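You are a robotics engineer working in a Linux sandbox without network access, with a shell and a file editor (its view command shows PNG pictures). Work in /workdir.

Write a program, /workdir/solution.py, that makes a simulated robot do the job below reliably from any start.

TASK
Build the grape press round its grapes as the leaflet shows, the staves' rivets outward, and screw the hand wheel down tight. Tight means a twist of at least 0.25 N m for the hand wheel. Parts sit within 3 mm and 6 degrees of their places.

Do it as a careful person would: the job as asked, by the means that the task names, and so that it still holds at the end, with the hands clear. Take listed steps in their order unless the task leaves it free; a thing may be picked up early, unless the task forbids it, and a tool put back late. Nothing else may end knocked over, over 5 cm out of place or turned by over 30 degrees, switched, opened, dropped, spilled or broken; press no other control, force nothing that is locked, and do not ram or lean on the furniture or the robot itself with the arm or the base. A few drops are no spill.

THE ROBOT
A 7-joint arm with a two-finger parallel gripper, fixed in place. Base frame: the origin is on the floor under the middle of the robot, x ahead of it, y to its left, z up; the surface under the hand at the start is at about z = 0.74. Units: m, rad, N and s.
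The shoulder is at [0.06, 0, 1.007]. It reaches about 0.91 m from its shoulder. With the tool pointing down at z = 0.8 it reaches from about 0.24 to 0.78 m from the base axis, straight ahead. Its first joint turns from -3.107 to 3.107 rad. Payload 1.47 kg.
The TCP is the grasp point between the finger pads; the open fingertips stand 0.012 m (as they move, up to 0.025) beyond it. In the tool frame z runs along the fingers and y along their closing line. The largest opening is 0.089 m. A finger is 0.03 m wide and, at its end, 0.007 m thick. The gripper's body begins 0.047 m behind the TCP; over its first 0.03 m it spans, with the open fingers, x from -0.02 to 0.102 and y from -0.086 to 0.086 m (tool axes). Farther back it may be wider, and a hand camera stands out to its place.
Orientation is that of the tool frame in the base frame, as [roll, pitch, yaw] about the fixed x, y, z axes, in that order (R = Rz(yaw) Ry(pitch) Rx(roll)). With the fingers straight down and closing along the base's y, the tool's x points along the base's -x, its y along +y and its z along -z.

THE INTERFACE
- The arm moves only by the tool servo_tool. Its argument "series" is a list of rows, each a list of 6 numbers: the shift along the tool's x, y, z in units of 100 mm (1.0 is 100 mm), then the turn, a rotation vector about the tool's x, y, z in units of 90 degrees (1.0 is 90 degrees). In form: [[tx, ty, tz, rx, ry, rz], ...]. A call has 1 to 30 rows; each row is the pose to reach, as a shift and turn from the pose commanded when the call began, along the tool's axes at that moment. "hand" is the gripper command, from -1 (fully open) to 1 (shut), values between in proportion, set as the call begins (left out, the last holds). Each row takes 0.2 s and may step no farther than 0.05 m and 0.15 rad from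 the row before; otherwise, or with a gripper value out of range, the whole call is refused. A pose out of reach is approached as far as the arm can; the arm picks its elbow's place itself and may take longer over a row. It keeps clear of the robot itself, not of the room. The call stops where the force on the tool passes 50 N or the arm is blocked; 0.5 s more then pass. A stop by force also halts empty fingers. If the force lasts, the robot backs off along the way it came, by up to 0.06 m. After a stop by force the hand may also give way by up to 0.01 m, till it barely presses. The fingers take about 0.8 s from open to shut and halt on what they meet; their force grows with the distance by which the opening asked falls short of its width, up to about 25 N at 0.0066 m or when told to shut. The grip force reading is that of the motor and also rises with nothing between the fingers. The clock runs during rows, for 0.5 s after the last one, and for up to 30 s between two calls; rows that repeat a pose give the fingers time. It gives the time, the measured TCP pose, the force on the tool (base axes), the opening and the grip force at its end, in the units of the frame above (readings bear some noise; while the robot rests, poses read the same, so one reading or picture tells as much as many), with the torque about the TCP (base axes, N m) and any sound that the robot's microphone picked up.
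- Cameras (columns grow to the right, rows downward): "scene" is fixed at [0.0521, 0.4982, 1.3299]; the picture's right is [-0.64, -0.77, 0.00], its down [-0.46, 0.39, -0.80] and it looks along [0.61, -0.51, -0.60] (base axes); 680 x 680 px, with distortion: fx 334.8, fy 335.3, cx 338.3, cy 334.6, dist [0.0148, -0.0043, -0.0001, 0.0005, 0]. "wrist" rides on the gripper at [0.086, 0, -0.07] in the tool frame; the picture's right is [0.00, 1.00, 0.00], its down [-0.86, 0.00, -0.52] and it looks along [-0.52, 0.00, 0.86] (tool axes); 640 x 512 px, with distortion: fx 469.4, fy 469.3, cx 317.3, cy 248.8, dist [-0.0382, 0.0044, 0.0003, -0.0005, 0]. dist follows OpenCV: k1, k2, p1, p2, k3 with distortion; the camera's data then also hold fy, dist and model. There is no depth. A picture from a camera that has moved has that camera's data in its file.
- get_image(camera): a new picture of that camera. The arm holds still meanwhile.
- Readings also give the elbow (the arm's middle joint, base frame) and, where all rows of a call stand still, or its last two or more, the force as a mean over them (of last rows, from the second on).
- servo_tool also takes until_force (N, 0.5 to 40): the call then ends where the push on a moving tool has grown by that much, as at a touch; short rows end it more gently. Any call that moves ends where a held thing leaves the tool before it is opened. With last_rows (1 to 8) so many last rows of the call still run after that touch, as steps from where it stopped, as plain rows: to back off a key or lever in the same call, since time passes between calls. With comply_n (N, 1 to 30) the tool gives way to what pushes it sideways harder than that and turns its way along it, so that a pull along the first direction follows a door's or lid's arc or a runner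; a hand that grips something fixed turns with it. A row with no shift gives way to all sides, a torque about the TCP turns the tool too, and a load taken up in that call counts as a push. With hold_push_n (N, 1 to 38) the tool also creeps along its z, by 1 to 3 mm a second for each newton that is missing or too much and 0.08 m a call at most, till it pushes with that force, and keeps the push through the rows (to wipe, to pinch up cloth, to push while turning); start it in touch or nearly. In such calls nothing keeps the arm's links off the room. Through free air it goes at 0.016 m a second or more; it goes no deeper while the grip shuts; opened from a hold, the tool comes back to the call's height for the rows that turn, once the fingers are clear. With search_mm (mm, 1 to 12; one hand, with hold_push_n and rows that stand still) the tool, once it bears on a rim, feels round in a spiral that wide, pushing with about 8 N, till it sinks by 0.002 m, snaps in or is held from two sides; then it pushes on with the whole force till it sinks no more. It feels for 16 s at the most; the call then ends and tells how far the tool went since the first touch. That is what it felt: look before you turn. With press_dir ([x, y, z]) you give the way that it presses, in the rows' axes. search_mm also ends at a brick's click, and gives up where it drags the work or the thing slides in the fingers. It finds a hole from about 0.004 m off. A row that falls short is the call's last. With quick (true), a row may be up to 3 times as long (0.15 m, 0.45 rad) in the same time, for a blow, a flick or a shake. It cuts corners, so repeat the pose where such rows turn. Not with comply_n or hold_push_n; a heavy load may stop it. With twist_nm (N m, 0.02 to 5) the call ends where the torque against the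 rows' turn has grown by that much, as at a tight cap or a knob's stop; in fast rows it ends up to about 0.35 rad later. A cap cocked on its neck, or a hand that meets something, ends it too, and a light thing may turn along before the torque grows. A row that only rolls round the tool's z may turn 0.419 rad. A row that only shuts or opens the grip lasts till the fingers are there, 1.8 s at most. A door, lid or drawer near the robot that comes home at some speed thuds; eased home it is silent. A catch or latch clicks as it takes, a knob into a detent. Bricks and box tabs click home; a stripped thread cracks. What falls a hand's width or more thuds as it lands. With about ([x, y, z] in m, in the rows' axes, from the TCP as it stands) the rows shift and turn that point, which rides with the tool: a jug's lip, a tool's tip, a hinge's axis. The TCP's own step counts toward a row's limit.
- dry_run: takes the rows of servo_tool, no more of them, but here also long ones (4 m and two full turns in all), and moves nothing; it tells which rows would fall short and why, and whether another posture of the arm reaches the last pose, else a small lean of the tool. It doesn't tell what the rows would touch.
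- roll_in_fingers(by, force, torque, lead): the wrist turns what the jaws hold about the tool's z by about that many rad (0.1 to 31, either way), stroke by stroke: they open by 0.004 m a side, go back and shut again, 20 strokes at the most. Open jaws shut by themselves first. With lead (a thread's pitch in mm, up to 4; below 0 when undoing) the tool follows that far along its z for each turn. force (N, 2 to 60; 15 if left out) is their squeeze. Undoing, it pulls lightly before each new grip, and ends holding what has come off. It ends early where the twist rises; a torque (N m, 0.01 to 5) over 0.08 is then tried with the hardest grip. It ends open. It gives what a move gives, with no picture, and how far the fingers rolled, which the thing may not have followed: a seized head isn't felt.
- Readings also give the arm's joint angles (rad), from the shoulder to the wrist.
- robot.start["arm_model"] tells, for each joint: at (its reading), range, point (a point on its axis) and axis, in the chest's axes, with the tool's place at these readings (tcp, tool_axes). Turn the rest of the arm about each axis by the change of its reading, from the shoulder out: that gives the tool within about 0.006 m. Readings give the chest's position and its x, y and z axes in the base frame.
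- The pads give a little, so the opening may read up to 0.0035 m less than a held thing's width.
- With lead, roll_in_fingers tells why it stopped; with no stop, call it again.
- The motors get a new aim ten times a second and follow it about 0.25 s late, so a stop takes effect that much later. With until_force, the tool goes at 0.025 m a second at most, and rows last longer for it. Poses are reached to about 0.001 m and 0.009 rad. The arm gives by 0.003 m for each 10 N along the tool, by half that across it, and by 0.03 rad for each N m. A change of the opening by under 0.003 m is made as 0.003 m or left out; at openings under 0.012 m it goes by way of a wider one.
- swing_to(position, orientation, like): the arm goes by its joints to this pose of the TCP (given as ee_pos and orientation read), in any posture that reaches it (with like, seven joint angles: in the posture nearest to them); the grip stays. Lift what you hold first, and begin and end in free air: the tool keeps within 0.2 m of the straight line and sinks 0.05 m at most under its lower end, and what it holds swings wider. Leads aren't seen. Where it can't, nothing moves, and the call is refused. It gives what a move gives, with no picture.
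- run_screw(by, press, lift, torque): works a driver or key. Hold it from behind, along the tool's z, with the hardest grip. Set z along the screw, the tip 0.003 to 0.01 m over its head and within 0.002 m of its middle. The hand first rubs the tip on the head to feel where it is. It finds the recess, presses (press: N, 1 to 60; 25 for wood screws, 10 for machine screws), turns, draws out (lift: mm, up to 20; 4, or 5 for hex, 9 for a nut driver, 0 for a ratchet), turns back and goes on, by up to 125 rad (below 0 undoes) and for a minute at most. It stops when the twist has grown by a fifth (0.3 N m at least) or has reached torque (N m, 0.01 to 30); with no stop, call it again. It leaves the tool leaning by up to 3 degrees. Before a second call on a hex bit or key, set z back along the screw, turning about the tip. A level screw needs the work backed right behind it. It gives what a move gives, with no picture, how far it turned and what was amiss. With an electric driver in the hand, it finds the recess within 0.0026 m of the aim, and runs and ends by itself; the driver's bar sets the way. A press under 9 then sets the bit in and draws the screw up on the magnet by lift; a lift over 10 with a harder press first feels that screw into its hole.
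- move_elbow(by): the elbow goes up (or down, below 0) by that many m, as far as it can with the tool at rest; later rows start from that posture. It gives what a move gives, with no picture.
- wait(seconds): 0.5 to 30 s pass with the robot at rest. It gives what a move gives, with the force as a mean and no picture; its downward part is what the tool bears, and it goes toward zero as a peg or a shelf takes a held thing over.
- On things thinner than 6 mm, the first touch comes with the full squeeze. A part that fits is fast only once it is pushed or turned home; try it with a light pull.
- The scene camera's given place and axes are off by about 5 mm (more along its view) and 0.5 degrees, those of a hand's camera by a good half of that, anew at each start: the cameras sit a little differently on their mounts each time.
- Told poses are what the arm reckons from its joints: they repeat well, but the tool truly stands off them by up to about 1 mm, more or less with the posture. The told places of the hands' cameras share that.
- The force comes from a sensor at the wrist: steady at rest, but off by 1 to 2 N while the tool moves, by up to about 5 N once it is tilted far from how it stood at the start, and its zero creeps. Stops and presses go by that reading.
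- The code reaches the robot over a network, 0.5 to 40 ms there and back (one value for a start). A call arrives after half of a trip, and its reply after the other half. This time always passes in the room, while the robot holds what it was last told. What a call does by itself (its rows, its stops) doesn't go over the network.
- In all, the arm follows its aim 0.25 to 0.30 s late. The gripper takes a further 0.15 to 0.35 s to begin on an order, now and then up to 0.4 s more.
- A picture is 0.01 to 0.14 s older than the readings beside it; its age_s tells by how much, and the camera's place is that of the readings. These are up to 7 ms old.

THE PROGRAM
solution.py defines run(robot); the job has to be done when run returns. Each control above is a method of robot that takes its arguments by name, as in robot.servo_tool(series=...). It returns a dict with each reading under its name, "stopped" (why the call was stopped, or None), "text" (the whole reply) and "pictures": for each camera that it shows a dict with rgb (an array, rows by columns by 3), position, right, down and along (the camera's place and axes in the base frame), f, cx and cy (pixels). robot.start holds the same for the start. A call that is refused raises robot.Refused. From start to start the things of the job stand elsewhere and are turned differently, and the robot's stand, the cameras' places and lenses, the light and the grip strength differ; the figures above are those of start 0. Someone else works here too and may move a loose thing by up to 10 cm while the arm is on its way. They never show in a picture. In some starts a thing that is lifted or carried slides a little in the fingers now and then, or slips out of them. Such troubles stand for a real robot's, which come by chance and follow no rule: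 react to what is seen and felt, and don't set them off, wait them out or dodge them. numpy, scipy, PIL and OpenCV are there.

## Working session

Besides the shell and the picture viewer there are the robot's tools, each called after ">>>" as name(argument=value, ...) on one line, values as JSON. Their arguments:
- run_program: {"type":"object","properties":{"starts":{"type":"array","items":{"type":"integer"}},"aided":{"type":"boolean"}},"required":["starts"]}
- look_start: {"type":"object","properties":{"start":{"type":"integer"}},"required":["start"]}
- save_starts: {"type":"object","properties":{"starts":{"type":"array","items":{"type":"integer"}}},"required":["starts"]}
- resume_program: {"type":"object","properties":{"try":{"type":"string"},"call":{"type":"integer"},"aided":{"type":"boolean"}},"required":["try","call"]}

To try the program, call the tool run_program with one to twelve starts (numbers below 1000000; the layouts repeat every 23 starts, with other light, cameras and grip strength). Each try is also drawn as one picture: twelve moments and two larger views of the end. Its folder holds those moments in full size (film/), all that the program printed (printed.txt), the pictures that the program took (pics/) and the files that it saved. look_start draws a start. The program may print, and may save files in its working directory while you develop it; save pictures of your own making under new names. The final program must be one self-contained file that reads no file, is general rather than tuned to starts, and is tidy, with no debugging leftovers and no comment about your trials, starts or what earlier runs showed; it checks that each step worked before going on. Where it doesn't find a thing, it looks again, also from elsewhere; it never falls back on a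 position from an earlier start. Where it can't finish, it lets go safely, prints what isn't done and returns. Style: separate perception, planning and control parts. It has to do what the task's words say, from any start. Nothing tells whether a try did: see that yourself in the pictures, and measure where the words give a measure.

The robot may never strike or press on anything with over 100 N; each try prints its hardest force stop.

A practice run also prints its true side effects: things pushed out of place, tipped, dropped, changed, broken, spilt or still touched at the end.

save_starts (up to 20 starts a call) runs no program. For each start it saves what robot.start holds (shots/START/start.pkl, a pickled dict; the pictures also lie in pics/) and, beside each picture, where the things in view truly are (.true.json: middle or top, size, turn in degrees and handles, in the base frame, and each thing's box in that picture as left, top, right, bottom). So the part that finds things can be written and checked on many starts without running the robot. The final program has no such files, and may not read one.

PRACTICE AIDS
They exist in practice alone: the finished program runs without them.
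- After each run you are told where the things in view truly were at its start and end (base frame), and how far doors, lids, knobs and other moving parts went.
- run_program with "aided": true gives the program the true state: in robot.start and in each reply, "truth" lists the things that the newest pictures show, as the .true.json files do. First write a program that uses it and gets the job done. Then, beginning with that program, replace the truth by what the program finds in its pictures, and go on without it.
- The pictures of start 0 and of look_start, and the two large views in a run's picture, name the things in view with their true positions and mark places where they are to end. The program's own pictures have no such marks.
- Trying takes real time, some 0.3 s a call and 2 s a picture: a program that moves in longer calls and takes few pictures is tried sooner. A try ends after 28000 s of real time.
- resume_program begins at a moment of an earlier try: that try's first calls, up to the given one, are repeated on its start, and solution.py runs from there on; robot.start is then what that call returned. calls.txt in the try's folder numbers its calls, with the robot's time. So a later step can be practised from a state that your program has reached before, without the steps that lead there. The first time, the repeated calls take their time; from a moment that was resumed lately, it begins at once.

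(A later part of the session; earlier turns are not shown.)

```bash
cd /workdir && cat src/c_perception.py
```

```text
# ======================================================================================
# Perception: pictures
# ======================================================================================

# Each colour as ranges of hue (degrees), saturation and log brightness against the bare table.
COLOURS = {
    "purple": ((14, 60), (0.15, 9), (-9, 9)),
    "red": ((-18, 12), (0.25, 9), (-9, 9)),
    "dark wood": ((-45, -20), (0.13, 0.47), (-9, 0.1)),
    "oak": ((-62, -41), (0.22, 9), (-9, 9)),
    "pale wood": ((-66, -42), (0.18, 0.62), (-9, 9)),
    "brass": ((-100, -66), (0.2, 9), (-9, 9)),
    "ivory": ((-999, 999), (-1, 0.2), (-0.7, 9)),
    "print": ((-999, 999), (0.16, 9), (-9, 9)),
}
LOOKS_LIKE = {"oak": "pale wood", "pale wood": "oak"}


def within(values, limits, softness):
    """1 well inside the limits, 0 well outside, a ramp between."""
    return np.clip(np.minimum(values - limits[0], limits[1] - values) / softness + 0.5, 0, 1)


def table_colour(pictures):
    """The colour of the bare table, which fills most of the pictures."""
    pixels = np.vstack([cv2.resize(picture["rgb"], (80, 64), interpolation=cv2.INTER_AREA)[:38]
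                        for picture in pictures]).reshape(-1, 3).astype(float)
    colour = np.median(pixels, axis=0)
    for _ in range(3):
        casts = np.ptp(np.log((pixels + 5) / (colour + 5)), axis=1)
        colour = np.median(pixels[casts <= np.median(casts)], axis=0)
    return colour


def fill_hull(image, pixels, value):
    hull = cv2.convexHull(np.round(np.clip(pixels, -2000, 2000) * 8).astype(np.int32))
    cv2.fillConvexPoly(image, hull, value, shift=3)


class View:
    """A picture of the wrist camera, free of distortion and colour cast."""

    def __init__(self, picture, white, mount, tool, opening):
        self.lens = np.array([[picture["f"], 0, picture["cx"]],
                              [0, picture["fy"], picture["cy"]], [0, 0, 1.0]])
        axes = np.column_stack([picture["right"], picture["down"], picture["along"]])
        self.told = Pose(picture["position"], turn(turn_vector(axes)))
        self.camera = self.told * mount
        self.tool = tool
        self.fingers = finger_shape(round(opening / MM))
        self.size = np.array(picture["rgb"].shape[1::-1])
        maps = cv2.initUndistortRectifyMap(self.lens, np.array(picture["dist"], float), None,
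                                           self.lens, tuple(self.size.tolist()), cv2.CV_32FC1)
        rgb = (picture["rgb"] / white).astype(np.float32)
        self.rgb = cv2.remap(rgb, *maps, cv2.INTER_CUBIC, borderMode=cv2.BORDER_REPLICATE)
        self.burnt = self.rgb[..., 0] * white[0] > 246      # where the red is cut off
        self.shares = {}

    @cached_property
    def tones(self):
        """Hue, saturation and log brightness of each pixel."""
        red, green, blue = cv2.split(np.log(cv2.GaussianBlur(self.rgb, (0, 0), 1).clip(0) + 0.03))
        return (np.degrees(np.arctan2(blue - green, red - green)),
                np.hypot(blue - green, red - green), green)

    @cached_property
    def contrast(self):
        """Brightness and two colour differences, for finding edges."""
        mixing = np.array([[0.3, 0.6, 0.1], [1.5, -1.5, 0], [0, -1.5, 1.5]], np.float32)
        return cv2.GaussianBlur(self.rgb @ mixing.T, (0, 0), 0.6)

    def share(self, colour):
        """How well each pixel matches the colour, from 0 to 1."""
        if colour not in self.shares:
            hue, saturation, brightness = self.tones
            if colour in ("pale wood", "oak"):
                hue = np.where(self.burnt, np.maximum(hue, -54), hue)
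            ramps = map(within, (hue, saturation, brightness), COLOURS[colour], (8, 0.08, 0.3))
            self.shares[colour] = np.prod(list(ramps), axis=0).astype(np.float32)
        return self.shares[colour]

    def project(self, points, camera=None):
        seen = (camera or self.camera).inverse()(points) @ self.lens.T
        return seen[:, :2] / np.maximum(seen[:, 2:], 5 * MM)

    def frames(self, points, border=4):
        pixels = self.project(points)
        return np.all((pixels > border) & (pixels < self.size - border), axis=1)

    def shows(self, points, things):
        """Which points lie in the picture, with neither a finger nor a thing before them."""
        shown = self.frames(points)
        for shape, pose, margin in [(self.fingers, self.tool, 0.3 * MM)] + [
                (thing.shape, thing.pose, -0.4 * MM) for thing in things]:
            local = pose.inverse()
            shown[shown] = ~shape.hides(local(points[shown]), local(self.camera.p), margin)
        return shown

    def sample(self, image, points):
        return cv2.remap(image, np.float32(self.project(points)[None]), None, cv2.INTER_LINEAR)[0]

    def uncovered(self, things, colours=None):
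        """1 where the picture shows neither the fingers nor a part of the things in those colours."""
        mask = np.ones(self.size[::-1], np.uint8)
        for shape, pose in [(self.fingers, self.tool)] + [(t.shape, t.pose) for t in things]:
            for solid in shape.solids_in(colours):
                fill_hull(mask, self.project(pose(solid.corners)), 0)
        return cv2.erode(mask, np.ones((5, 5), np.uint8)).astype(np.float32)

    def depths(self, things, colours=None):
        """How far away the things, or their parts in those colours, are at each pixel."""
        depths = np.full(self.size[::-1] // 2, 9.0, np.float32)
        for thing in things:
            points = thing.pose(thing.shape.surface(3 * MM, colours))
            points = points[self.frames(points, 0)]
            columns, rows = (self.project(points) / 2).astype(int).T
            np.minimum.at(depths, (rows, columns), np.linalg.norm(points - self.camera.p, axis=1))
        depths = cv2.morphologyEx(depths, cv2.MORPH_OPEN, np.ones((5, 5), np.uint8))
        return cv2.resize(depths, tuple(self.size.tolist()), interpolation=cv2.INTER_NEAREST)

    def unexplained(self, colour, things):
        """How well each pixel matches the colour, where none of the things shows that colour."""
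        colours = (colour, LOOKS_LIKE.get(colour))
        screened = np.uint8(self.depths(things, colours) > self.depths(things) + 12 * MM)
        screened = cv2.erode(screened, np.ones((9, 9), np.uint8)) * self.uncovered([])
        return self.share(colour) * np.maximum(self.uncovered(things, colours), screened)

    def from_above(self, image, corner, cell, size):
        """The image laid on the level plane through corner; columns run along x, rows along y."""
        plane = np.column_stack([(cell, 0, 0), (0, cell, 0), corner - self.camera.p])
        return cv2.warpPerspective(image, self.lens @ self.camera.R.T @ plane, tuple(size),
                                   flags=cv2.INTER_LINEAR | cv2.WARP_INVERSE_MAP)


# ======================================================================================
# Perception: finding a thing by its coloured silhouette
# ======================================================================================

class Finder:
    """Looks for things in some views, leaving out what the known things cover."""

    def __init__(self, views, known):
        self.views = views
        self.masks = [view.uncovered(known) for view in views]

    def near(self, kind, guess, reach, swings):
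        """The best score and pose within reach of a guess, turned by one of the swings."""
        shape, middle = kind.shape, guess(kind.shape.middle)
        cell = max(1.5 * MM, shape.radius / 45, reach / 25)
        steps = int(reach / cell)
        poses = [nudged(guess, middle, (0, 0, 0, 0, 0, swing)) for swing in swings]
        agreement, sight = np.stack([self.votes(view, mask, kind, poses, middle, cell, steps)
                                     for view, mask in zip(self.views, self.masks)], axis=1)
        scores = agreement.sum(axis=0) / (sight.sum(axis=0) + 0.05)
        scores *= np.clip(sight.max(axis=0) / 0.7, 0, 1)
        best, row, column = np.unravel_index(scores.argmax(), scores.shape)
        shift = np.array([column - steps, row - steps, 0]) * cell
        return float(scores.max()), poses[best].shifted(shift)

    @staticmethod
    def votes(view, mask, kind, poses, middle, cell, steps):
        """For each pose and shift: the colours' agreement, and the share that is in sight."""
        eye, solids = view.camera.p, kind.shape.solids
        rays = np.array([pose(kind.shape.corners) for pose in poses]) - eye
        votes = np.zeros((2, len(poses), 2 * steps + 1, 2 * steps + 1), np.float32)
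        if rays[..., 2].max() > -0.03 or not view.frames(middle[None], -60)[0]:
            return votes
        shadows = (eye + rays * ((middle[2] - eye[2]) / rays[..., 2:]))[..., :2]
        low = shadows.min(axis=(0, 1)) - 4 * cell
        size = ((shadows.max(axis=(0, 1)) - low) / cell).astype(int) + 5
        patch = (np.r_[low - steps * cell, middle[2]], cell, (size + 2 * steps).tolist())
        sight = view.from_above(mask, *patch)
        signs = {colour: view.from_above(view.share(colour), *patch) * 2 * sight - sight
                 for colour in kind.colours}
        cuts = np.cumsum([len(solid.corners) for solid in solids])
        for k, shadow in enumerate((shadows - low) / cell):
            labels = np.zeros(size[::-1], np.uint8)
            for solid, corners in zip(solids, np.split(shadow, cuts)):
                fill_hull(labels, corners, (kind.colours + [solid.colour]).index(solid.colour) + 1)
            for label, colour in enumerate(kind.colours, 1):
                inside = (labels == label).astype(np.float32)
                around = cv2.dilate(inside, np.ones((7, 7), np.uint8)) - inside
                inside, around = inside / (inside.sum() + 1), around / (around.sum() + 1)
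                votes[0, k] += cv2.matchTemplate(signs[colour], inside - around, cv2.TM_CCORR)
                votes[1, k] += cv2.matchTemplate(sight, inside + around, cv2.TM_CCORR)
        return votes / (2 * len(kind.colours))

    def coloured_spots(self, kind, tile):
        """The middles of those tiles of the table that show something of the kind's colour."""
        corner, cell = np.array([0.15, -0.85, TABLE + kind.shape.middle[2]]), 5 * MM
        patch = (corner, cell, (170, 340))
        colour, sight = np.sum([[view.from_above(view.share(kind.colours[-1]) * mask, *patch),
                                 view.from_above(mask, *patch)]
                                for view, mask in zip(self.views, self.masks)], axis=0)
        stride = round(tile / cell)
        area = cv2.boxFilter(np.float32(colour > 0.6 * sight + 0.1), -1, (stride, stride),
                             normalize=False) * cell ** 2
        area = cv2.dilate(area, np.ones((round(kind.shape.radius / cell),) * 2, np.uint8))
        return [corner + np.array([column, row, 0]) * stride * cell
                for row, column in np.argwhere(area[::stride, ::stride] > (14 * MM) ** 2)]

    def anywhere(self, kind, yaws=None, tile=0.12):
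        """Scores and poses, best first, of such things as stand somewhere on the table."""
        if yaws is None:
            yaws = np.arange(0, 2 * np.pi / kind.folds - 0.01, np.pi / 12)
        rough = [self.near(kind, Pose((*(spot - kind.shape.middle)[:2], TABLE)), tile * 0.6, yaws)
                 for spot in self.coloured_spots(kind, tile)]
        return distinct(kind, [self.near(kind, pose, 20 * MM, np.linspace(-0.2, 0.2, 9))
                               for _, pose in distinct(kind, rough)[:4]])


def distinct(kind, finds):
    """The finds, best first, without the poorer ones at the same place."""
    kept = []
    for score, pose in sorted(finds, key=lambda find: -find[0]):
        if all(np.linalg.norm(pose(kind.shape.middle) - other(kind.shape.middle))
               > kind.shape.radius / 2 for _, other in kept):
            kept.append((score, pose))
    return kept


# ======================================================================================
# Perception: fitting a thing's edges
# ======================================================================================

@dataclass
class Matches:
    """Where a picture shows some of a shape's edge points."""
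    pixels: np.ndarray
    normals: np.ndarray
    weights: np.ndarray
    due: np.ndarray           # which of the edges ought to show


def match_edges(view, camera, shape, pose, index, reach):
    """Looks across each edge, up to reach pixels either way, for a step that fits it."""
    points, along, face_a, face_b = (shape.edges[index] @ pose.R.T).transpose(1, 0, 2)
    points = points + pose.p
    sight = unit(camera.p - points)
    facing_a, facing_b = np.sum(face_a * sight, axis=1), np.sum(face_b * sight, axis=1)
    crease = np.minimum(facing_a, facing_b) > 0
    a_first = np.where(crease, face_a[:, 2] > face_b[:, 2], facing_a > facing_b)[:, None]
    outward = np.where(a_first, 1, -1) * (face_b - face_a)
    pixels = view.project(points, camera)
    tangents = unit(view.project(points + along * 1e-4, camera) - pixels)
    normals = tangents[:, ::-1] * (1, -1)
    beyond = np.where(a_first, face_a, face_b)
    outward = outward - beyond * np.sum(outward * beyond, axis=1, keepdims=True)
    normals *= np.sign(np.sum(normals * (view.project(points + outward * 1e-4, camera) - pixels),
                              axis=1, keepdims=True))
    offsets = np.arange(-reach - 2.5, reach + 2.6, 0.5)
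    lines = pixels[:, None] + offsets[:, None] * normals[:, None]

    def profile(image):
        return np.mean([cv2.remap(image, np.float32(lines + side * tangents[:, None]), None,
                                  cv2.INTER_LINEAR) for side in (-1.5, 0, 1.5)], axis=0)

    share = np.zeros(lines.shape[:2])
    for colour in set(shape.edge_colours[index]):
        chosen = shape.edge_colours[index] == colour
        share[chosen] = profile(view.share(colour))[chosen]
    contrast = profile(view.contrast)
    change = contrast[:, 5:-3] - contrast[:, 3:-5]
    strength = np.linalg.norm(change, axis=2)
    inner, outer = share[:, :-10], share[:, 10:]
    sharp = (np.abs(face_a[:, 2] - face_b[:, 2]) > 0.5)[:, None]
    fitting = np.where(crease[:, None], sharp * (change[:, 1:-1, 0] < 0) * (0.5 + outer / 2),
                       1 - 0.85 * outer) * inner
    before, at, after = strength[:, :-2], strength[:, 1:-1], strength[:, 2:]
    offsets = offsets[5:-5]
    merit = fitting * np.sqrt(at) * (at >= after) * (at > before)
    best = np.arange(len(index)), np.argmax(merit * np.exp(-(offsets / reach) ** 2 / 2), axis=1)
    bend = np.minimum(before[best] - 2 * at[best] + after[best], -1e-6)
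    found = offsets[best[1]] + np.clip((before[best] - after[best]) / bend / 4, -0.5, 0.5)
    seen = np.maximum(facing_a, facing_b) > 0.05
    weights = np.clip(merit[best] / 0.3 - 0.15, 0, 1) * seen
    return Matches(pixels + normals * found[:, None], normals, weights, seen & (~crease | sharp[:, 0]))


def fit_edges(views, kind, others, model, spreads, reaches):
    """Fits the parameters of model(x) -> (thing's pose, correction of the camera).

    They start at 0 with the given spreads. Returns them and the share of edges that fit."""
    shape, x = kind.shape, np.zeros(len(spreads))
    first = Thing(kind, model(x)[0])
    indices = [np.flatnonzero(view.shows(first.pose(shape.edges[:, 0]), others + [first]))
               for view in views]
    shown = [(view, index) for view, index in zip(views, indices) if len(index)]
    if not shown:
        return x, 0.0

    def misses(x):
        pose, correction = model(x)
        return np.concatenate([
            np.sum((view.project(pose(shape.edges[index, 0]), view.camera * correction)
                    - match.pixels) * match.normals, axis=1)
            for (view, index), match in zip(shown, matches)])

    for reach in reaches:
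        pose, correction = model(x)
        matches = [match_edges(view, view.camera * correction, shape, pose, index, reach)
                   for view, index in shown]
        weights = np.concatenate([match.weights for match in matches])
        miss = misses(x)
        slopes = np.column_stack([(misses(x + step) - miss) / 0.01
                                  for step in np.diag(spreads) * 0.01])
        start, scaled = x / spreads, x / spreads
        for _ in range(6):
            rest = miss + slopes @ (scaled - start)
            trust = 0.25 * weights / (1 + (rest / max(0.7, reach / 4)) ** 2)
            scaled = scaled - np.linalg.solve(slopes.T * trust @ slopes + np.eye(len(x)),
                                              slopes.T @ (trust * rest) + scaled)
        x = scaled * spreads
    right = (weights > 0) & (np.abs(misses(x)) < 1.2)
    return x, float(right.sum() / (sum(match.due.sum() for match in matches) + 5))


def refine(views, thing, others, spread=(5 * MM, 5 * MM, 0, 0, 0, 0.1), reaches=(8, 5, 3, 2)):
    """The thing's pose by its edges, and how well they fit."""
    def model(x):
        return nudged(thing.pose, thing.middle, x), Pose()

    x, fit = fit_edges(views, thing.kind, others, model, np.array(spread) + 1e-9, reaches)
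    return model(x)[0], fit


def seat_pose(views, thing, others):
    """The pose of a part that lies flat, at or a little beside where it ought to, and the fit."""
    def fitted(x, y, yaw):
        start = Thing(thing.kind, nudged(thing.pose, thing.middle, (x, y, 0, 0, 0, yaw)))
        return refine(views, start, others, (3 * MM, 3 * MM, 0, 0, 0, 0.05), (14, 10, 6, 4, 2, 2))

    pose, fit = fitted(0, 0, 0)
    if fit > 0.65:
        return pose, fit
    shifts = (0, -8 * MM, 8 * MM)
    rival = max((fitted(*start) for start in product(shifts, shifts, (0, -0.3, 0.3))),
                key=lambda find: find[1])
    return rival if rival[1] > fit + 0.12 else (pose, fit)


class Silhouette:
    """Weighs poses of a thing near a spot: by the area (m2) of its outline that shows a colour
    which no known thing explains, less the area that shows another colour."""

    def __init__(self, views, known, kind, spot):
        self.views, self.shape, self.votes = views, kind.shape, []
        for view in views:
            colour, distance = kind.colours[0], np.linalg.norm(spot - view.camera.p)
            lit = within(view.tones[2], (-1.15, 9), 0.4)
            votes = view.unexplained(colour, known) - (1 - view.share(colour)) * lit
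            votes *= view.uncovered([]) * (view.depths(known) > distance)
            self.votes.append(votes * (distance / view.lens[0, 0]) ** 2 / len(views))

    def score(self, pose):
        total = 0.0
        for view, votes in zip(self.views, self.votes):
            mask = np.zeros(votes.shape, np.uint8)
            for solid in self.shape.solids:
                fill_hull(mask, view.project(pose(solid.corners)), 1)
            total += cv2.mean(votes, mask)[0] * cv2.countNonZero(mask)
        return total

    def best(self, finds, favour=0.0):
        """Of some poses and their edges' fits, the best by both measures; the first is favoured."""
        scores = np.array([self.score(pose) for pose, _ in finds])
        area, ample = max(scores.max(), (10 * MM) ** 2), (22 * MM) ** 2
        merits = (np.array([fit for _, fit in finds]) + 2 * scores / area) * min(area / ample, 1)
        merits[0] += favour
        return finds[merits.argmax()]


def hold_seen(view, grip, others):
    """The tool in the frame of the thing that it holds.

    The thing may have slid down between the pads or swung about their closing line, and a
    stave may face the other way."""
    kind, expected = grip.thing.kind, grip.hold.inverse()
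    pads, down = UP * (fingertip(grip.width) - 10 * MM), -UP @ view.tool.R
    outline = Silhouette([view], others, kind, view.tool(pads))

    def slid(slide, swing):
        return nudged(expected, pads, np.r_[down * slide, 0, swing, 0])

    def best_swing(slide):
        return max(np.arange(-grip.play, grip.play, 0.025), key=lambda swing: outline.score(
            view.tool * slid(slide, swing)) - abs(swing) * (5 * MM) ** 2)

    def fitted(start, slack=1):
        spreads = np.array([0.6 * MM, 0.4 * MM, 0.5 * MM * slack, 0.01, 0.012 * slack, 0.012])
        x, fit = fit_edges([view], kind, [], lambda x: (view.tool * nudged(start, pads, x), Pose()),
                           spreads, (10, 6, 4, 3, 2))
        return view.tool * nudged(start, pads, x), fit

    finds = [fitted(expected)] + [fitted(slid(slide, swing), 3) for slide in np.arange(-6, 20, 2) * MM
                                  for swing in (0, best_swing(slide))]
    if kind is STAVE:
        finds.append(fitted(nudged(expected, pads, np.r_[0, 0, 0, expected.R[:, 2] * np.pi])))
    return outline.best(finds, favour=0.15)[0].inverse() * view.tool


def colour_seen(views, thing, others):
    """How much of the thing shows its colour, in the view that shows least of it."""
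    points, shares = thing.pose(thing.shape.core), [1.0]
    for view in views:
        shown = points[view.shows(points, others)]
        if len(shown) > len(points) / 10:
            shares.append(view.sample(view.share(thing.kind.colours[0]), shown).mean())
    return float(min(shares))


def calibrate(views, press, others):
    """The press's pose and the camera's true seat, from views all round the press."""
    def model(x):
        return press.pose * Pose.flat(x[0], x[1], 0, x[2]), Pose.twist(x[3:])

    spreads = np.array([10 * MM, 10 * MM, 0.1] + [3 * MM] * 3 + [0.01] * 3)
    x, fit = fit_edges(views, press.kind, others, model, spreads, (14, 10, 7, 5, 3, 2, 2))
    return *model(x), fit


# ======================================================================================
# Perception: small marks that tell which way round a thing stands
# ======================================================================================

def spout_and_feet_seen(views, pose):
    """How red it is where a press at this pose has its spout and its feet."""
    foot = level(rectangle(104, 114, -8, 8), 5)
    marks = [foot @ turn(UP * k * 2 * np.pi / 3) for k in range(3)]
    marks.append(np.array([(-120, 0, 30), (-124, 0, 30), (-128, 0, 30)]))
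    cover, total = [Thing(PRESS, pose.raised(-6 * MM))], 0.0
    for mark in marks:
        points = pose(mark * MM)
        reds = np.concatenate([view.sample(view.share("red"), points)[view.shows(points, cover)]
                               for view in views])
        total += reds.sum() / (len(reds) + 1)
    return total


def rivets_seen(views, staves, others):
    """Over 0 where the staves' rivets show as grey spots, under 0 where they ought to but don't."""
    total = weight = 0.0
    for view in views:
        for stave in staves:
            points = stave.pose(np.array([(7, 0, 69), (7, -8, 69), (7, 8, 69)]) * MM)
            facing = unit(view.camera.p - points[0]) @ stave.pose.R[:, 0]
            if facing > 0.2 and view.shows(points, others + staves).all():
                rivet, *wood = view.sample(view.tones[1], points)
                total += facing * (min(wood) - rivet - 0.04)
                weight += facing
    return total / (weight + 0.2)


# ======================================================================================
# Perception: finding a thing that lies anyhow
# ======================================================================================

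class Carving:
    """A box of cells over the table; a cell counts where all views show a colour that no known
    thing explains, and counts against where a view sees through it."""

    HEIGHT = 0.21

    def __init__(self, views, known, kind, centre, reach, cell):
        self.views, self.known, self.kind, self.cell = views, known, kind, cell
        self.low = np.array([centre[0] - reach, centre[1] - reach, TABLE - cell / 2])
        size = (np.array([2 * reach, 2 * reach, self.HEIGHT]) / cell).astype(int)
        self.points = self.low + np.indices(size).reshape(3, -1).T * cell
        votes, sight = np.sum([self.votes(view, kind.colours[0]) for view in views], axis=0)
        self.field = np.where(sight > 0, votes / (sight + 1.5), -0.3).reshape(size)
        if kind is HOOP:                      # its wall is hardly thicker than a cell
            self.field = ndimage.grey_dilation(self.field, size=3)
        self.field[:, :, 0] = -2

    def votes(self, view, colour):
        votes = view.unexplained(colour, self.known) - 2 * (1 - view.share(colour))
        depths = view.depths(self.known) * view.uncovered([])
        pixels = view.project(self.points).round().astype(int).clip(0, view.size - 1).T[::-1]
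        shown = view.frames(self.points) & (np.linalg.norm(self.points - view.camera.p, axis=1)
                                            < depths[tuple(pixels)] + 2 * MM)
        return np.array([votes[tuple(pixels)] * shown, shown])

    def bright_spots(self):
        """The spots with most of the colour, the brightest first."""
        blurred = ndimage.gaussian_filter(self.field.clip(0), 10 * MM / self.cell).ravel()
        for _ in range(3):
            spot = self.points[blurred.argmax()]
            if blurred.max() > 0.01:
                yield spot
            blurred[np.linalg.norm(self.points - spot, axis=1) < 90 * MM] = 0

    def scores(self, middles, axes):
        core = self.kind.shape.core[:120] - self.kind.shape.middle
        cells = (middles[:, None] + core @ axes.transpose(0, 2, 1) - self.low) / self.cell
        values = ndimage.map_coordinates(self.field, cells.reshape(-1, 3).T, order=1, cval=-2)
        return values.reshape(len(middles), -1).mean(axis=1) - (middles[:, 2] - TABLE) / 2

    def rough_poses(self, count=20000, kept=40, trials=30):
        """Poses that fill the counting cells, best first, by random search."""
        shape, random = self.kind.shape, np.random.default_rng(0)
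        chances = self.field.clip(0).ravel() ** 2 + 1e-12
        seeds = random.choice(self.points, count, p=chances / chances.sum())
        faces = Rotation.create_group("O")[random.integers(24, size=count)]
        axes = (turn(random.normal(size=(count, 3)) * random.choice([0.05, 0.5], (count, 1)))
                @ turn(np.outer(random.uniform(0, 2 * np.pi, count), UP)) @ faces.as_matrix())
        middles = seeds - np.einsum("nij,nj->ni", axes, random.choice(shape.core - shape.middle, count))
        best = np.argsort(-self.scores(middles, axes))[:kept]
        middles, axes = middles[best], axes[best]
        for stride in np.geomspace(12 * MM, 1 * MM, 30):
            steps = random.normal(size=(kept, trials, 6)) * stride * (random.random((kept, trials, 6)) < 0.5)
            steps[:, 0] = 0
            middles = (middles[:, None] + steps[..., :3]).reshape(-1, 3)
            axes = turn(steps[..., 3:].reshape(-1, 3) * 1.5 / shape.radius) @ axes.repeat(trials, axis=0)
            scores = self.scores(middles, axes).reshape(kept, trials)
            best = np.arange(kept) * trials + scores.argmax(axis=1)
            middles, axes = middles[best], axes[best]
        return [Pose(middles[k] - axes[k] @ shape.middle, axes[k])
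                for k in np.argsort(-scores.max(axis=1))]

    def starting_poses(self):
        """The rough poses every way round; the best of them also as they would lie flat."""
        kind, starts = self.kind, []
        poses = self.rough_poses()
        quarter = np.eye(3)[kind.shape.half_size.argmax()] * np.pi / 2
        flat = [kind.settled(kind.rolled(poses[0], quarter * k)) for k in (0, 1)]
        for pose, turning in product(flat + poses, (0 * X, np.pi * X, np.pi * Y, np.pi * UP)):
            start = kind.right_side_up(kind.rolled(pose, turning))
            if not any(near(start, other, 6 * MM, 0.25) for other in starts):
                starts.append(start)
        return starts[:36]

    def could_rest(self, pose):
        """Whether a thing at that pose is over the table, and touches it or a known thing."""
        points = pose(self.kind.shape.surface(4 * MM))
        gaps = [thing.shape.distance(thing.pose.inverse()(points)).min() for thing in self.known
                if np.linalg.norm(thing.middle - points[0]) < thing.shape.radius + 0.2]
        height = points[:, 2].min() - TABLE
        return height > -5 * MM and min(height, *gaps, 1) < 6 * MM

    def best_pose(self):
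        """The pose that fits the pictures best, or None if even that fits poorly."""
        kind, views, known = self.kind, self.views, self.known

        def fitted(start):
            spread = (4 * MM, 4 * MM, 4 * MM, 0.15, 0.15, 0.15)
            return refine(views, Thing(kind, start), known, spread, (12, 8, 5, 3, 2, 2))

        finds = [find for find in map(fitted, self.starting_poses()) if self.could_rest(find[0])]
        if not finds:
            return None
        spot = max(finds, key=lambda find: find[1])[0](kind.shape.middle)
        outline = Silhouette(views, known, kind, spot)
        pose, fit = outline.best(finds)
        if fit < 0.25 or outline.score(pose) < (10 * MM) ** 2:
            return None
        if kind is STAVE:
            other, _ = fitted(kind.rolled(pose, np.pi * UP))
            rivets = [rivets_seen(views, [Thing(kind, way)], known) for way in (pose, other)]
            pose = other if rivets[1] > rivets[0] + 0.02 else pose
        if near(kind.settled(pose), pose, 4 * MM, 0.06):
            pose, _ = refine(views, Thing(kind, kind.settled(pose)), known, reaches=(3, 2, 2))
        return pose
```

```bash
cd /workdir && cat src/d_kinematics.py src/e_planning.py
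```

```text
# ======================================================================================
# Planning: the arm's reach
# ======================================================================================

SHOULDER = np.array([0.06, 0.0, 0.0])
CAMERA_MOUNT = Pose((0.0863, 0.0, -0.0706),
                    np.column_stack([(0, 1, 0), (-0.856, 0, -0.517), (-0.517, 0, 0.856)]))


def tool_axes(bearing, pitch=0.0):
    """Fingers down, the camera on the side of bearing; pitch swings the fingers that way."""
    down = np.column_stack([heading(bearing), heading(bearing - np.pi / 2), -UP])
    return down @ turn((0, pitch, 0))


def azimuth(point):
    return float(np.arctan2(point[1] - SHOULDER[1], point[0] - SHOULDER[0]))


def to_polar(pose):
    """A tool pose as azimuth, radius, height, two leans and the wrist's roll."""
    angle = azimuth(pose.p)
    axes = turn(-UP * angle) @ pose.R
    lean = unit(np.cross(-UP, axes[:, 2])) * np.arccos(np.clip(-axes[2, 2], -1, 1))
    roll = Pose(R=turn(-lean) @ axes).yaw
    return np.array([angle, np.hypot(*(pose.p - SHOULDER)[:2]), pose.p[2], *lean[:2], roll])


def from_polar(polar):
    angle, radius, height, lean_x, lean_y, roll = polar
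    return Pose(SHOULDER + heading(angle) * radius + UP * height,
                turn(UP * angle) @ turn((lean_x, lean_y, 0)) @ tool_axes(roll))


def shares(rows, eased):
    """How much of a way is done after each row; eased, it starts and ends gently."""
    count = int(np.ceil(max(rows * (1.5 if eased else 1), 1)))
    done = np.arange(1, count + 1) / count
    return done * done * (3 - 2 * done) if eased else done


def straight(start, goal, step, eased=False):
    """Poses along a straight line, without the first."""
    rows = max(np.linalg.norm(goal.p - start.p) / step,
               np.linalg.norm(turn_vector(goal.R @ start.R.T)) / 0.13)
    return [between(start, goal, share) for share in shares(rows, eased)]


def arc(start, goal, step, eased=False):
    """Poses round the robot's axis, so that the wrist never rolls through its stop."""
    first, last = to_polar(start), to_polar(goal)
    change = last - first
    length = np.linalg.norm(change[:3] * (max(first[1], last[1]), 1, 1))
    swing = abs(change[0] + change[5]) + np.linalg.norm(change[3:5]) * (1 + abs(change[0]))
    return [from_polar(first + change * s)
            for s in shares(max(length / step, swing / 0.135), eased)]


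def lean_of(tool):
    return float(np.arccos(np.clip(-tool.R[2, 2], -1, 1)))


def roll_of(tool):
    return abs(to_polar(tool)[5])


class Kinematics:
    """The arm's joints, with the elbow kept up."""

    MOVING = [0, 1, 3, 4, 5, 6]
    SPARE_REACH = 4 * MM
    LARGEST_ROLL = 2.65
    LINK_RADIUS = 65 * MM

    def __init__(self, start):
        model = start["arm_model"]
        chest = Pose(start["chest position"], np.array(start["chest axes"]).T)
        self.zero = np.array(model["at"])
        self.points = chest(model["point"])
        self.axes = unit(np.array(model["axis"]) @ chest.R.T)
        self.tool = chest * Pose(model["tcp"], np.array(model["tool_axes"]).T)
        self.low, self.high = (np.array(model["range"]) + (0.1, -0.1)).T

    def forward(self, joints):
        """The tool's pose, and a point on each joint's axis with that axis."""
        link, points, axes = Pose(), [], []
        turns = turn(self.axes * (joints - self.zero)[:, None])
        for point, axis, rotation in zip(self.points, self.axes, turns):
            points.append(link(point))
            axes.append(link.R @ axis)
            link = link * Pose(point - rotation @ point, rotation)
        return link * self.tool, np.array(points), np.array(axes)

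    def links(self, joints):
        """Middles of balls that fill the wrist and the forearm."""
        tool, points, axes = self.forward(joints)
        wrist = tool([(0, 0, -0.17), (0, 0, -0.21), (0, 0, -0.25)])
        return np.vstack([wrist, points[5] - np.outer(np.arange(0, 0.3, 0.04), axes[4])])

    def solve(self, pose):
        """Joint angles that reach the pose with a little to spare, or None."""
        polar = to_polar(pose)
        if abs(polar[5]) > self.LARGEST_ROLL:
            return None
        goal = pose.shifted(heading(polar[0]) * self.SPARE_REACH)
        joints = np.array([polar[0], 0.3, 0.0, 1.5, 0.0, 1.0, -polar[5]])
        weights = np.array([1, 1, 1, 0.3, 0.3, 0.3])
        for _ in range(25):
            tool, points, axes = self.forward(joints)
            error = np.r_[goal.p - tool.p, turn_vector(goal.R @ tool.R.T)] * weights
            if np.linalg.norm(error) < 0.5 * MM:
                return joints
            jacobian = (np.hstack([np.cross(axes, tool.p - points), axes])[self.MOVING] * weights).T
            change = jacobian.T @ np.linalg.solve(jacobian @ jacobian.T + 1e-4 * np.eye(6), error)
            joints[self.MOVING] += change * min(1.0, 0.4 / np.abs(change).max())
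            joints = np.clip(joints, self.low, self.high)
        return None


# ======================================================================================
# Planning: grips, places and paths
# ======================================================================================

class Room:
    """What is known to stand on the table."""

    def __init__(self):
        self.things = []
        self.press = None
        self.held = None              # the thing in the fingers, which is in nobody's way
        self.table = None             # a patch of the table on which things were seen to stand

    def add(self, kind, pose, **details):
        self.things.append(Thing(kind, pose, **details))
        return self.things[-1]

    def without(self, *left_out):
        return [thing for thing in self.things if thing not in (self.held, *left_out)]

    def of_kind(self, *kinds):
        return [thing for thing in self.things if thing.kind in kinds]

    def loose(self, kind):
        return [thing for thing in self.of_kind(kind) if not thing.place]

    def open_places(self, step):
        return [place for place in step.places if all(t.place is not place for t in self.things)]

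    def open_steps(self):
        return [step for step in STEPS if self.open_places(step)]

    def goals(self, step):
        """The open places of a step, each with every pose in which a part fills it."""
        return [(place, self.press.pose * place * Pose.flat(0, 0, 0, fold * 2 * np.pi / step.kind.folds))
                for place in self.open_places(step) for fold in range(step.kind.folds)]

    def note_place(self, thing):
        """Notes the place that the thing fills, if any, and tells whether there is one."""
        step, thing.place = next(step for step in STEPS if step.kind is thing.kind), None
        for place, goal in self.goals(step):
            turning = turn_vector(thing.pose.R @ goal.R.T) * (1, 1, not step.spins)
            if (np.linalg.norm(thing.middle - goal(thing.shape.middle)) < step.slack
                    and np.linalg.norm(turning) < 0.075):
                thing.place = place
        return thing.place is not None

    def loosen_above(self, thing):
        """What was built in after the thing has to be seen to again."""
        kinds = [step.kind for step in STEPS]
        for other in self.of_kind(*kinds[kinds.index(thing.kind) + 1:]):
            other.place = None

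    def staves_in(self, rack):
        return [thing for thing in self.things if thing.rack is rack]

    @staticmethod
    def on_table(thing):
        return bounds(thing.shape, thing.pose)[0][2] < TABLE + 3 * MM

    def mark_table(self):
        corners = np.vstack([thing.pose(thing.shape.corners)[:, :2] for thing in self.things])
        self.table = Solid(np.vstack([level(corners, 0), level(corners, 2)]))

    def clearance(self, points, limit, ignored=()):
        """How far the points are from the nearest thing, up to limit."""
        things = self.without(*ignored)
        if not things:
            return limit
        boxes = np.array([bounds(thing.shape, thing.pose) for thing in things]) + [[-limit], [limit]]
        rows = np.ascontiguousarray(points.T)
        met = np.all((boxes[:, 0] < rows.max(axis=1)) & (boxes[:, 1] > rows.min(axis=1)), axis=1)
        for k in np.flatnonzero(met):
            near = points[np.all((rows > boxes[k, 0, :, None]) & (rows < boxes[k, 1, :, None]), axis=0)]
            if len(near):
                limit = min(limit, things[k].shape.distance(things[k].pose.inverse()(near)).min())
        return limit


@dataclass(eq=False)
class Grip:
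    """A way to take a thing."""
    thing: Thing
    width: float
    hold: Pose                # the tool in the thing's frame
    tool: Pose = None         # the tool as it takes the thing
    opening: float = 0.0      # of the fingers as they come down
    margin: float = 0.0       # room that they keep from other things
    cost: float = 0.0
    slant: tuple = (0, 0, 0)      # level shift from which the fingers come in over their last stretch
    escape: tuple = (0, 0, 0)     # level shift that frees the thing before it is lifted

    STRETCH = 25 * MM

    def way_in(self, pose):
        """A pose straight over the grip, moved onto the line along which the fingers come in."""
        return pose.shifted(np.multiply(self.slant, min((pose.p[2] - self.tool.p[2]) / self.STRETCH, 1)))

    @property
    def entry(self):
        return self.tool.shifted(self.slant)

    @property
    def release(self):
        return max(self.width + 4.5 * MM, 15 * MM)

    @property
    def play(self):
        """How far the thing may swing between the pads: widely, if it is taken off its middle."""
        lever = self.tool.R @ (self.hold.inverse()(self.thing.shape.middle) - UP * 14 * MM)
        return 0.9 if abs(np.cross(lever, UP) @ self.tool.R[:, 1]) > 15 * MM else 0.15

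    def load(self):
        """Points on the thing, in the tool frame."""
        return self.hold.inverse()(self.thing.shape.surface(4 * MM))

    def bulk(self):
        """Points on the thing and on the gripper that holds it, in the tool frame."""
        return np.vstack([self.load(), gripper_points(round(self.width / MM))])


@dataclass(eq=False)
class Move:
    """A grip and where it takes the thing: to a place in the press, or aside onto the table."""
    grip: Grip
    goal: Pose
    place: Pose = None
    tipped: bool = False
    drop: float = 0.0
    slides: bool = False      # whether the thing slides there instead of being lifted

    def followed(self):
        """The same move if its thing is seen only a little off from where it was planned, or None."""
        tool = self.grip.thing.pose * self.grip.hold
        if self.slides or not near(tool, self.grip.tool, 4 * MM, 0.05):
            return None
        return replace(self, grip=replace(self.grip, tool=tool))

    @property
    def tool(self):
        """The tool as it lets go: the thing is then `drop` too high where it is held.

        A tipped thing's far foot is set a little short, since it slides on as the thing drops."""
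        if not self.tipped:
            return (self.goal * self.grip.hold).raised(self.drop)
        held_at, half_size = self.grip.hold.p[0], self.grip.thing.shape.half_size
        far_end = np.array([-np.copysign(half_size[0], held_at), 0, 1.5 * half_size[2]])
        tip = (0, 0, 0, 0, self.drop / (far_end[0] - held_at), 0)
        return self.goal * nudged(self.grip.hold, far_end, tip)


def leaning_hold(pitch, width):
    """The tool in a pinch's frame, leaning about the closing line, its lowest part at the origin."""
    axes = tool_axes(0, pitch)
    tip = np.array([np.clip(14 * pitch, -8, 8), 0, 15 * abs(np.sin(pitch))]) * MM
    return Pose(tip - axes[:, 2] * fingertip(width), axes)


class Planner:
    PITCHES = (0, 0.12, -0.12, 0.24, -0.24, 0.38, -0.38, 0.52, 0.66, 0.8, 0.92, 1.04, 1.14)
    STEEPEST = 1.2            # lean of the tool
    AMPLE = 4 * MM            # room round the gripper
    LIFT = 40 * MM
    PATH_MARGIN = 10 * MM
    CARRY_MARGIN = 26 * MM    # a thing that is carried may slide in the fingers

    def __init__(self, kinematics, room):
        self.kinematics, self.room = kinematics, room

    def reaches(self, tool):
        """Whether the arm gets there with its wrist and forearm clear."""
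        joints, radius = self.kinematics.solve(tool), self.kinematics.LINK_RADIUS
        if joints is None:
            return False
        balls = self.kinematics.links(joints)
        return balls[:, 2].min() > TABLE + radius and self.room.clearance(balls, radius) >= radius

    def clear(self, points, tools, margin, ignored=()):
        """Whether points that ride with the tool keep off the things at all these poses."""
        return all(self.room.clearance(tool(points), margin, ignored) >= margin for tool in tools)

    def gripper_fits(self, tool, grip, opening, margin, detour=lambda pose: pose):
        """Whether the gripper can come down to the pose and work its fingers there."""
        shut, wide = (gripper_points(round(width / MM)) for width in (grip.width, opening))
        column = [detour(tool.raised(height * MM)) for height in (0, 7, 15, 25, 45, 70, 100)]
        return (tool(shut)[:, 2].min() > TABLE + 0.5 * MM
                and self.clear(shut, column[:1], margin, [grip.thing])
                and self.clear(wide, column, margin, [grip.thing]))

    # ---- taking a thing

    def grips(self, thing, use, margin):
        """All ways to take the thing as it lies, whether they can be done or not."""
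        found = []
        for pinch in thing.kind.pinches:
            frame = thing.pose * pinch.pose
            if frame.R[2, 2] < -0.1 or abs(frame.R[2, 1]) > 0.87 or use not in pinch.uses:
                continue
            for side, pitch, skew in product((0, np.pi), self.PITCHES, pinch.skews):
                hold = pinch.pose * Pose.flat(0, 0, 0, side) * leaning_hold(pitch, pinch.width)
                tool = nudged(thing.pose, frame.p, (0, 0, 0, 0, 0, skew)) * hold
                opening = (pinch.width + 30 * MM * abs(np.sin(skew))) / np.cos(skew) + 4.5 * margin
                cost = pinch.cost + 2 * lean_of(tool) - 2 * min(tool.R[2, 0], 0) + 3 * abs(skew)
                cost += roll_of(tool) ** 2 / 8 + 1 - frame.R[2, 2]
                cost += 2 * sum(near(hold, failed, 15 * MM, 0.6) for failed in thing.failed_holds)
                if opening < FULL_OPENING and lean_of(tool) < self.STEEPEST:
                    found.append(Grip(thing, pinch.width, hold, tool, max(opening, 16 * MM), margin, cost))
        return sorted(found, key=lambda grip: grip.cost)

    def can_enter(self, grip):
        """Whether the open fingers get round the thing; finds the slant at which they do."""
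        thing, tool, wide = grip.thing, grip.tool, gripper_points(round(grip.opening / MM))
        steepest = UP - tool.R[:, 1] * tool.R[2, 1]
        for way in (steepest, -tool.R[:, 2]):
            grip.slant = way / way[2] * (1, 1, 0) * grip.STRETCH
            passing = [grip.way_in(tool.raised(height * MM))(wide) for height in (10, 25, 50)]
< truncated lines 338-345 >
..."
        thing, fingers = grip.thing, gripper_points(round(grip.width / MM))
        if not (thing.shape.distance(grip.hold(fingers)).min() > -2.2 * MM
                and self.can_enter(grip) and self.reaches(grip.tool)):
            return False
        if thing.rack:
            return True
        low, carried = grip.tool.raised(2 * MM), grip.bulk()
        leeway = self.room.clearance(low(carried), 3.5 * MM, [thing]) - 0.5 * MM
        shifts = [np.zeros(3)] + [heading(k * np.pi / 6) * length * MM
                                  for length in (12, 24, 40, 60) for k in range(12)]
        for shift in shifts:
            slide = [low.shifted(shift * s) for s in (0.25, 0.5, 0.75)]
            rise = [low.shifted(shift).raised(height * MM) for height in range(0, 60, 8)]
            if (self.clear(carried, rise, leeway, [thing])
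                    and self.clear(carried, slide, min(leeway, 0.0), [thing]) and self.reaches(rise[3])):
                grip.escape = shift
                return True
        return False

    # ---- setting it down

    def can_set(self, move, largest_drop=0.0, margin=2 * MM):
        """Whether the move can end as planned; finds the least drop that lets the fingers open."""
        for move.drop in np.arange(0, largest_drop + 0.5 * MM, MM):
            if self.gripper_fits(move.tool, move.grip, move.grip.release, margin):
                return self.reaches(move.tool) and self.reaches(move.tool.raised(2 * self.LIFT))
        return False

    def moves_into(self, grips, step):
        """All moves of these grips to the places in the press that no stray part blocks."""
        strays = [thing for thing in self.room.without(*{grip.thing for grip in grips})
                  if not (thing.place or thing is self.room.press)]
        found = []
        for place, goal in self.room.goals(step):
            column = np.vstack([goal.raised(height * MM)(step.kind.shape.core) for height in (0, 30)])
            if self.room.clearance(column, 0.0, self.room.without(*strays)) >= 0:
                found += [Move(grip, goal, place, step.tipped) for grip in grips
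                          if lean_of(goal * grip.hold) <= step.lean]
        return sorted(found, key=lambda move: move.grip.cost + 2 * lean_of(move.tool)
                      + roll_of(move.tool) ** 2 / 8)

    def direct_move(self, thing, step, margin):
        for move in self.moves_into(self.grips(thing, "build", margin), step):
            if self.can_take(move.grip) and self.can_set(move, step.drop):
                return move
        return None

    def free_spots(self, thing, up):
        """Free places on the table; the roomy ones, far from its edges and near by come first."""
        corners, found = thing.kind.resting(up)(thing.shape.corners), []
        size = np.linalg.norm(corners[:, :2], axis=1).max()
        for angle, radius in product(np.arange(-1.1, 1.1, 0.05), np.arange(0.36, 0.66, 0.03)):
            spot = SHOULDER + heading(angle) * radius + UP * TABLE
            column = spot + np.outer([4, 14, 30, 45, 100], UP) * MM
            room = self.room.clearance(column, size + 60 * MM, [thing]) - size
            inland = min(-self.room.table.distance(spot)[0] - size / 2, 0.13)
            if room > 5 * MM and inland > 10 * MM:
                found.append((np.linalg.norm(spot - thing.middle) / 8 - room - inland / 2, spot))
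        spots = []
        for _, spot in sorted(found, key=lambda pair: pair[0]):
            if all(np.linalg.norm(spot - other) > 45 * MM for other in spots):
                spots.append(spot)
        return spots[:12]

    def moves_aside(self, grip, up, spots):
        """Moves that set the gripped thing down on the table with that axis upward."""
        rest = grip.thing.kind.resting(up)
        if lean_of(rest * grip.hold) > self.STEEPEST:
            return
        for spot in spots:
            moves = [Move(grip, Pose.flat(*spot, yaw) * rest) for yaw in np.arange(12) * np.pi / 6]
            yield from islice((move for move in sorted(moves, key=lambda move: roll_of(move.tool))
                               if self.clear(grip.load(), [move.tool], 5 * MM, [grip.thing])
                               and self.can_set(move, margin=5 * MM)), 4)

    def staging_move(self, thing, up, margin, onward):
        """A move to a spot on the table from where onward() finds a further move."""
        spots, rest, was = self.free_spots(thing, up), thing.kind.resting(up), (thing.pose, thing.rack)
        grips = sorted((grip for grip in self.grips(thing, "aside", margin)
                        if lean_of(rest * grip.hold) <= self.STEEPEST),
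                       key=lambda grip: grip.cost + 3 * lean_of(rest * grip.hold) ** 2)
        for grip in islice(filter(self.can_take, grips), 4):
            for move in islice(self.moves_aside(grip, up, spots), 12):
                thing.pose, thing.rack = move.goal, None
                further = onward()
                thing.pose, thing.rack = was
                if further:
                    return move
        return None

    def righting_move(self, thing, step, margin):
        """A move that stands the thing where it can be taken from straight above and built in."""
        upright = replace(step, lean=min(step.lean, 0.25))
        return self.staging_move(thing, UP, margin, lambda: self.direct_move(thing, upright, self.AMPLE))

    def laying_move(self, thing, step, margin):
        """A move that lays the thing where it can be righted."""
        for up in sorted(thing.kind.ups, key=lambda up: -thing.pose.R[2] @ up)[:3]:
            move = self.staging_move(thing, up, margin, lambda: self.righting_move(thing, step, self.AMPLE))
            if move:
                return move
        return None

    def shoving_move(self, thing, step):
        """A move that slides the thing home from a little beside its place."""
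        goals = [(place, goal) for place, goal in self.room.goals(step)
                 if near(goal, thing.pose, 20 * MM, 0.3) and abs(goal.p[2] - thing.pose.p[2]) < 2.5 * MM]
        if not goals:
            return None
        for grip, (place, goal) in product(self.grips(thing, "shove", MM), goals):
            move = Move(grip, goal, place, slides=True)
            if (self.gripper_fits(grip.tool, grip, grip.opening, 0.3 * MM)
                    and self.can_set(move, margin=0.3 * MM)):
                return move
        place, goal = goals[0]
        ends = [thing.shape.middle + X * thing.shape.half_size[0] * share for share in (0.7, -0.7)]
        pushes = [(end, way * (way @ (goal(end) - thing.pose(end))))
                  for end in ends for way in thing.pose.R.T[:2]]
        end, shift = max(pushes, key=lambda push: np.linalg.norm(push[1]))
        return self.raking_move(thing, end, thing.pose.shifted(shift), 1.0 * MM, place)

    def rakes(self, thing, point, way):
        """Poses in which the shut fingers lean over the thing's rear edge, to push that point on."""
        skin = thing.pose(thing.shape.surface(3 * MM))
        behind = Pose.flat(*point[:2], skin[:, 2].max(), np.arctan2(-way[1], -way[0]))
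        styles = product((8, 2.2), (0, 8, -8, 16, -16), np.arange(-5, 7) * np.pi / 6, (0.38, -0.38, 0.52, -0.52, 0.8, 1.04))
        for depth, aside, skew, pitch in sorted(styles, key=lambda style: (
                abs(style[2]) + abs(style[3] - 0.1) + abs(style[1]) / 20 - style[0] / 6)):
            if depth < 4 and abs(skew) > 0.1:
                continue
            tool = (behind * Pose.flat(thing.shape.radius + 40 * MM, aside * MM, -depth * MM,
                                       skew + np.pi * (pitch < 0)) * leaning_hold(pitch, 0.0))
            for _ in range(8):
                gap = finger_shape(0).distance(tool.inverse()(skin)).min()
                tool = tool.shifted(way * gap)
            if gap < 0.2 * MM:
                yield tool

    def raking_move(self, thing, point, goal, margin, place=None):
        """A move in which the shut fingers push a point of the thing to where the goal has it."""
        shift = (goal(point) - thing.pose(point)) * (1, 1, 0)
        for contact in self.rakes(thing, thing.pose(point), unit(shift)):
            start = contact.shifted(-unit(shift) * (margin + 1.5 * MM))
            grip = Grip(thing, 0.0, goal.inverse() * contact.shifted(shift), start)
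            move = Move(grip, goal, place, slides=True)
            way = straight(start, move.tool, 10 * MM)
            if (self.gripper_fits(start, grip, 0.0, margin) and self.reaches(start.raised(self.LIFT))
                    and self.clear(gripper_points(0), way, margin, [thing])
                    and all(map(self.reaches, [start] + way))):
                return move
        return None

    def freeing_move(self, thing, gain=5 * MM):
        """A move that pushes a low thing over the table, or one end of it round, to gain it room."""
        def worth(pose):
            return max(self.room.clearance(spot + np.outer([0, 0.035, 0.1], UP), 0.12, [thing])
                       - max(abs(np.linalg.norm((spot - SHOULDER)[:2]) - 0.52), 0.13) for spot in pose(ends))

        def stays_clear(goal):
            way = [between(thing.pose, goal, share) for share in (0.3, 0.65, 1)]
            return (self.room.table.distance(goal(shape.middle))[0] < -40 * MM
                    and self.clear(shape.core, way, -2 * MM, [thing]))

        shape = thing.shape
        if bounds(shape, thing.pose)[1][2] > TABLE + 40 * MM or not self.room.on_table(thing):
            return None
        ends = shape.middle + np.outer([0.8, -0.8], shape.half_size * (shape.half_size == shape.half_size.max()))
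        square = thing.pose.R[:, np.argmin(np.abs(thing.pose.R[2]))]
        slants = (0,) if thing.kind.folds <= 2 else (0, np.pi / 6, -np.pi / 6)
        pushes = [(shape.middle, thing.pose.shifted(turn(UP * (k * np.pi / 2 + slant)) @ square * length * MM))
                  for k, slant, length in product(range(4), slants, (70, 35))]
        if thing.kind in (STAVE, BLOCK):
            pushes += [(end, nudged(thing.pose, thing.middle, np.r_[0, 0, 0, UP * angle]))
                       for end, angle in product(ends, (0.45, -0.45, 0.3, -0.3))]
        moves = (self.raking_move(thing, point, goal, 3 * MM)
                 for point, goal in sorted(pushes, key=lambda push: -worth(push[1]))
                 if worth(goal) > worth(thing.pose) + gain and stays_clear(goal))
        return next(filter(None, moves), None)

    def next_move(self, thing, step):
        """The move that brings the thing most nearly to its place, or None."""
        plans = product((self.AMPLE, 1.5 * MM), (self.direct_move, self.righting_move, self.laying_move))
        return (self.shoving_move(thing, step)
                or next(filter(None, (plan(thing, step, margin) for margin, plan in plans)), None)
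                or self.freeing_move(thing))

    def parking_move(self, grip):
        """A move that sets the gripped thing down anywhere, turning it as little as can be."""
        kind = grip.thing.kind
        up = min((UP, *kind.ups), key=lambda up: lean_of(kind.resting(up) * grip.hold))
        return next(self.moves_aside(grip, up, self.free_spots(grip.thing, up)), None)

    def clearing_move(self, thing):
        """A move that takes the thing out of the way."""
        grips = islice(filter(self.can_take, self.grips(thing, "aside", 1.5 * MM)), 4)
        return next(filter(None, map(self.parking_move, grips)), None)

    def plan(self, step, preferred=None):
        """A move for a part of the step (strays and near ones first), or for what is in its way."""
        parts = sorted(self.room.loose(step.kind), key=lambda part: (
            part is not preferred, part.rack is not None, np.linalg.norm((part.middle - SHOULDER)[:2])))
        spots = np.array([thing.middle for thing in parts + [self.room.press]])
        in_the_way = sorted((thing for thing in self.room.things
                             if thing.kind.pinches and not (thing.place or thing.rack)
                             and np.linalg.norm(spots - thing.middle, axis=1).min() < 0.13),
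                            key=lambda thing: (thing is not preferred, -thing.middle[2]))
        moves = chain((self.next_move(part, step) for part in parts), map(self.clearing_move, in_the_way),
                      (self.freeing_move(part, gain=-15 * MM) for part in parts))
        return next(filter(None, moves), None)

    # ---- getting there

    def lifted(self, tool, height):
        """The pose at that height, drawn in toward the robot as far as its reach needs."""
        for inward in np.arange(0, 0.13, 0.015):
            pose = Pose((*tool.p[:2], height), tool.R).shifted(-heading(azimuth(tool.p)) * inward)
            if self.kinematics.solve(pose) is not None:
                return pose
        return None

    def route(self, start, goal, points, margin):
        """The two corners of the lowest clear path up, over and down, or None."""
        ends = [self.room.clearance(end(points), 2 * MM) for end in (start, goal)]
        for height in np.arange(max(start.p[2], goal.p[2]), 1.25, 0.015):
            first = start if height - start.p[2] < MM else self.lifted(start, height)
            last = goal if height - goal.p[2] < MM else self.lifted(goal, height)
            if first is None or last is None:
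                return None
            over = arc(first, last, 12 * MM)
            if (self.clear(points, over, margin)
                    and all(pose(points)[:, 2].min() > TABLE + 0.75 * margin for pose in over)
                    and self.clear(points, straight(start, first, 12 * MM), ends[0] - MM)
                    and self.clear(points, straight(last, goal, 12 * MM), ends[1] - MM)
                    and all(self.reaches(pose) for pose in over[2:-1:4])):
                return first, last
        return None

    def hover(self, tool, points, least, margin=PATH_MARGIN):
        """The lowest pose, at least so far over this one, that is free all round and above."""
        for height in np.arange(least, 0.2, 5 * MM):
            column = [tool.raised(height + extra * MM) for extra in (0, 20, 40, 60)]
            if self.clear(points, column, margin):
                return self.lifted(tool, tool.p[2] + height)
        return None

    def viewpoint(self, target, distance, roll=0.0, pitch=0.5):
        """A pose that aims the camera at the target, as near to that roll and pitch as can be."""
        for share, extra in product((1, 0.6, 0.3, 0), (0, 0.2, -0.2, 0.4, -0.4)):
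            tool = Pose(R=tool_axes(azimuth(target) + roll * share, pitch + extra))
            camera = tool * CAMERA_MOUNT
            tool = tool.shifted(target - camera((0, 0, distance)))
            if self.reaches(tool) and self.clear(gripper_points(89), [tool], 15 * MM):
                return tool
        return None
```

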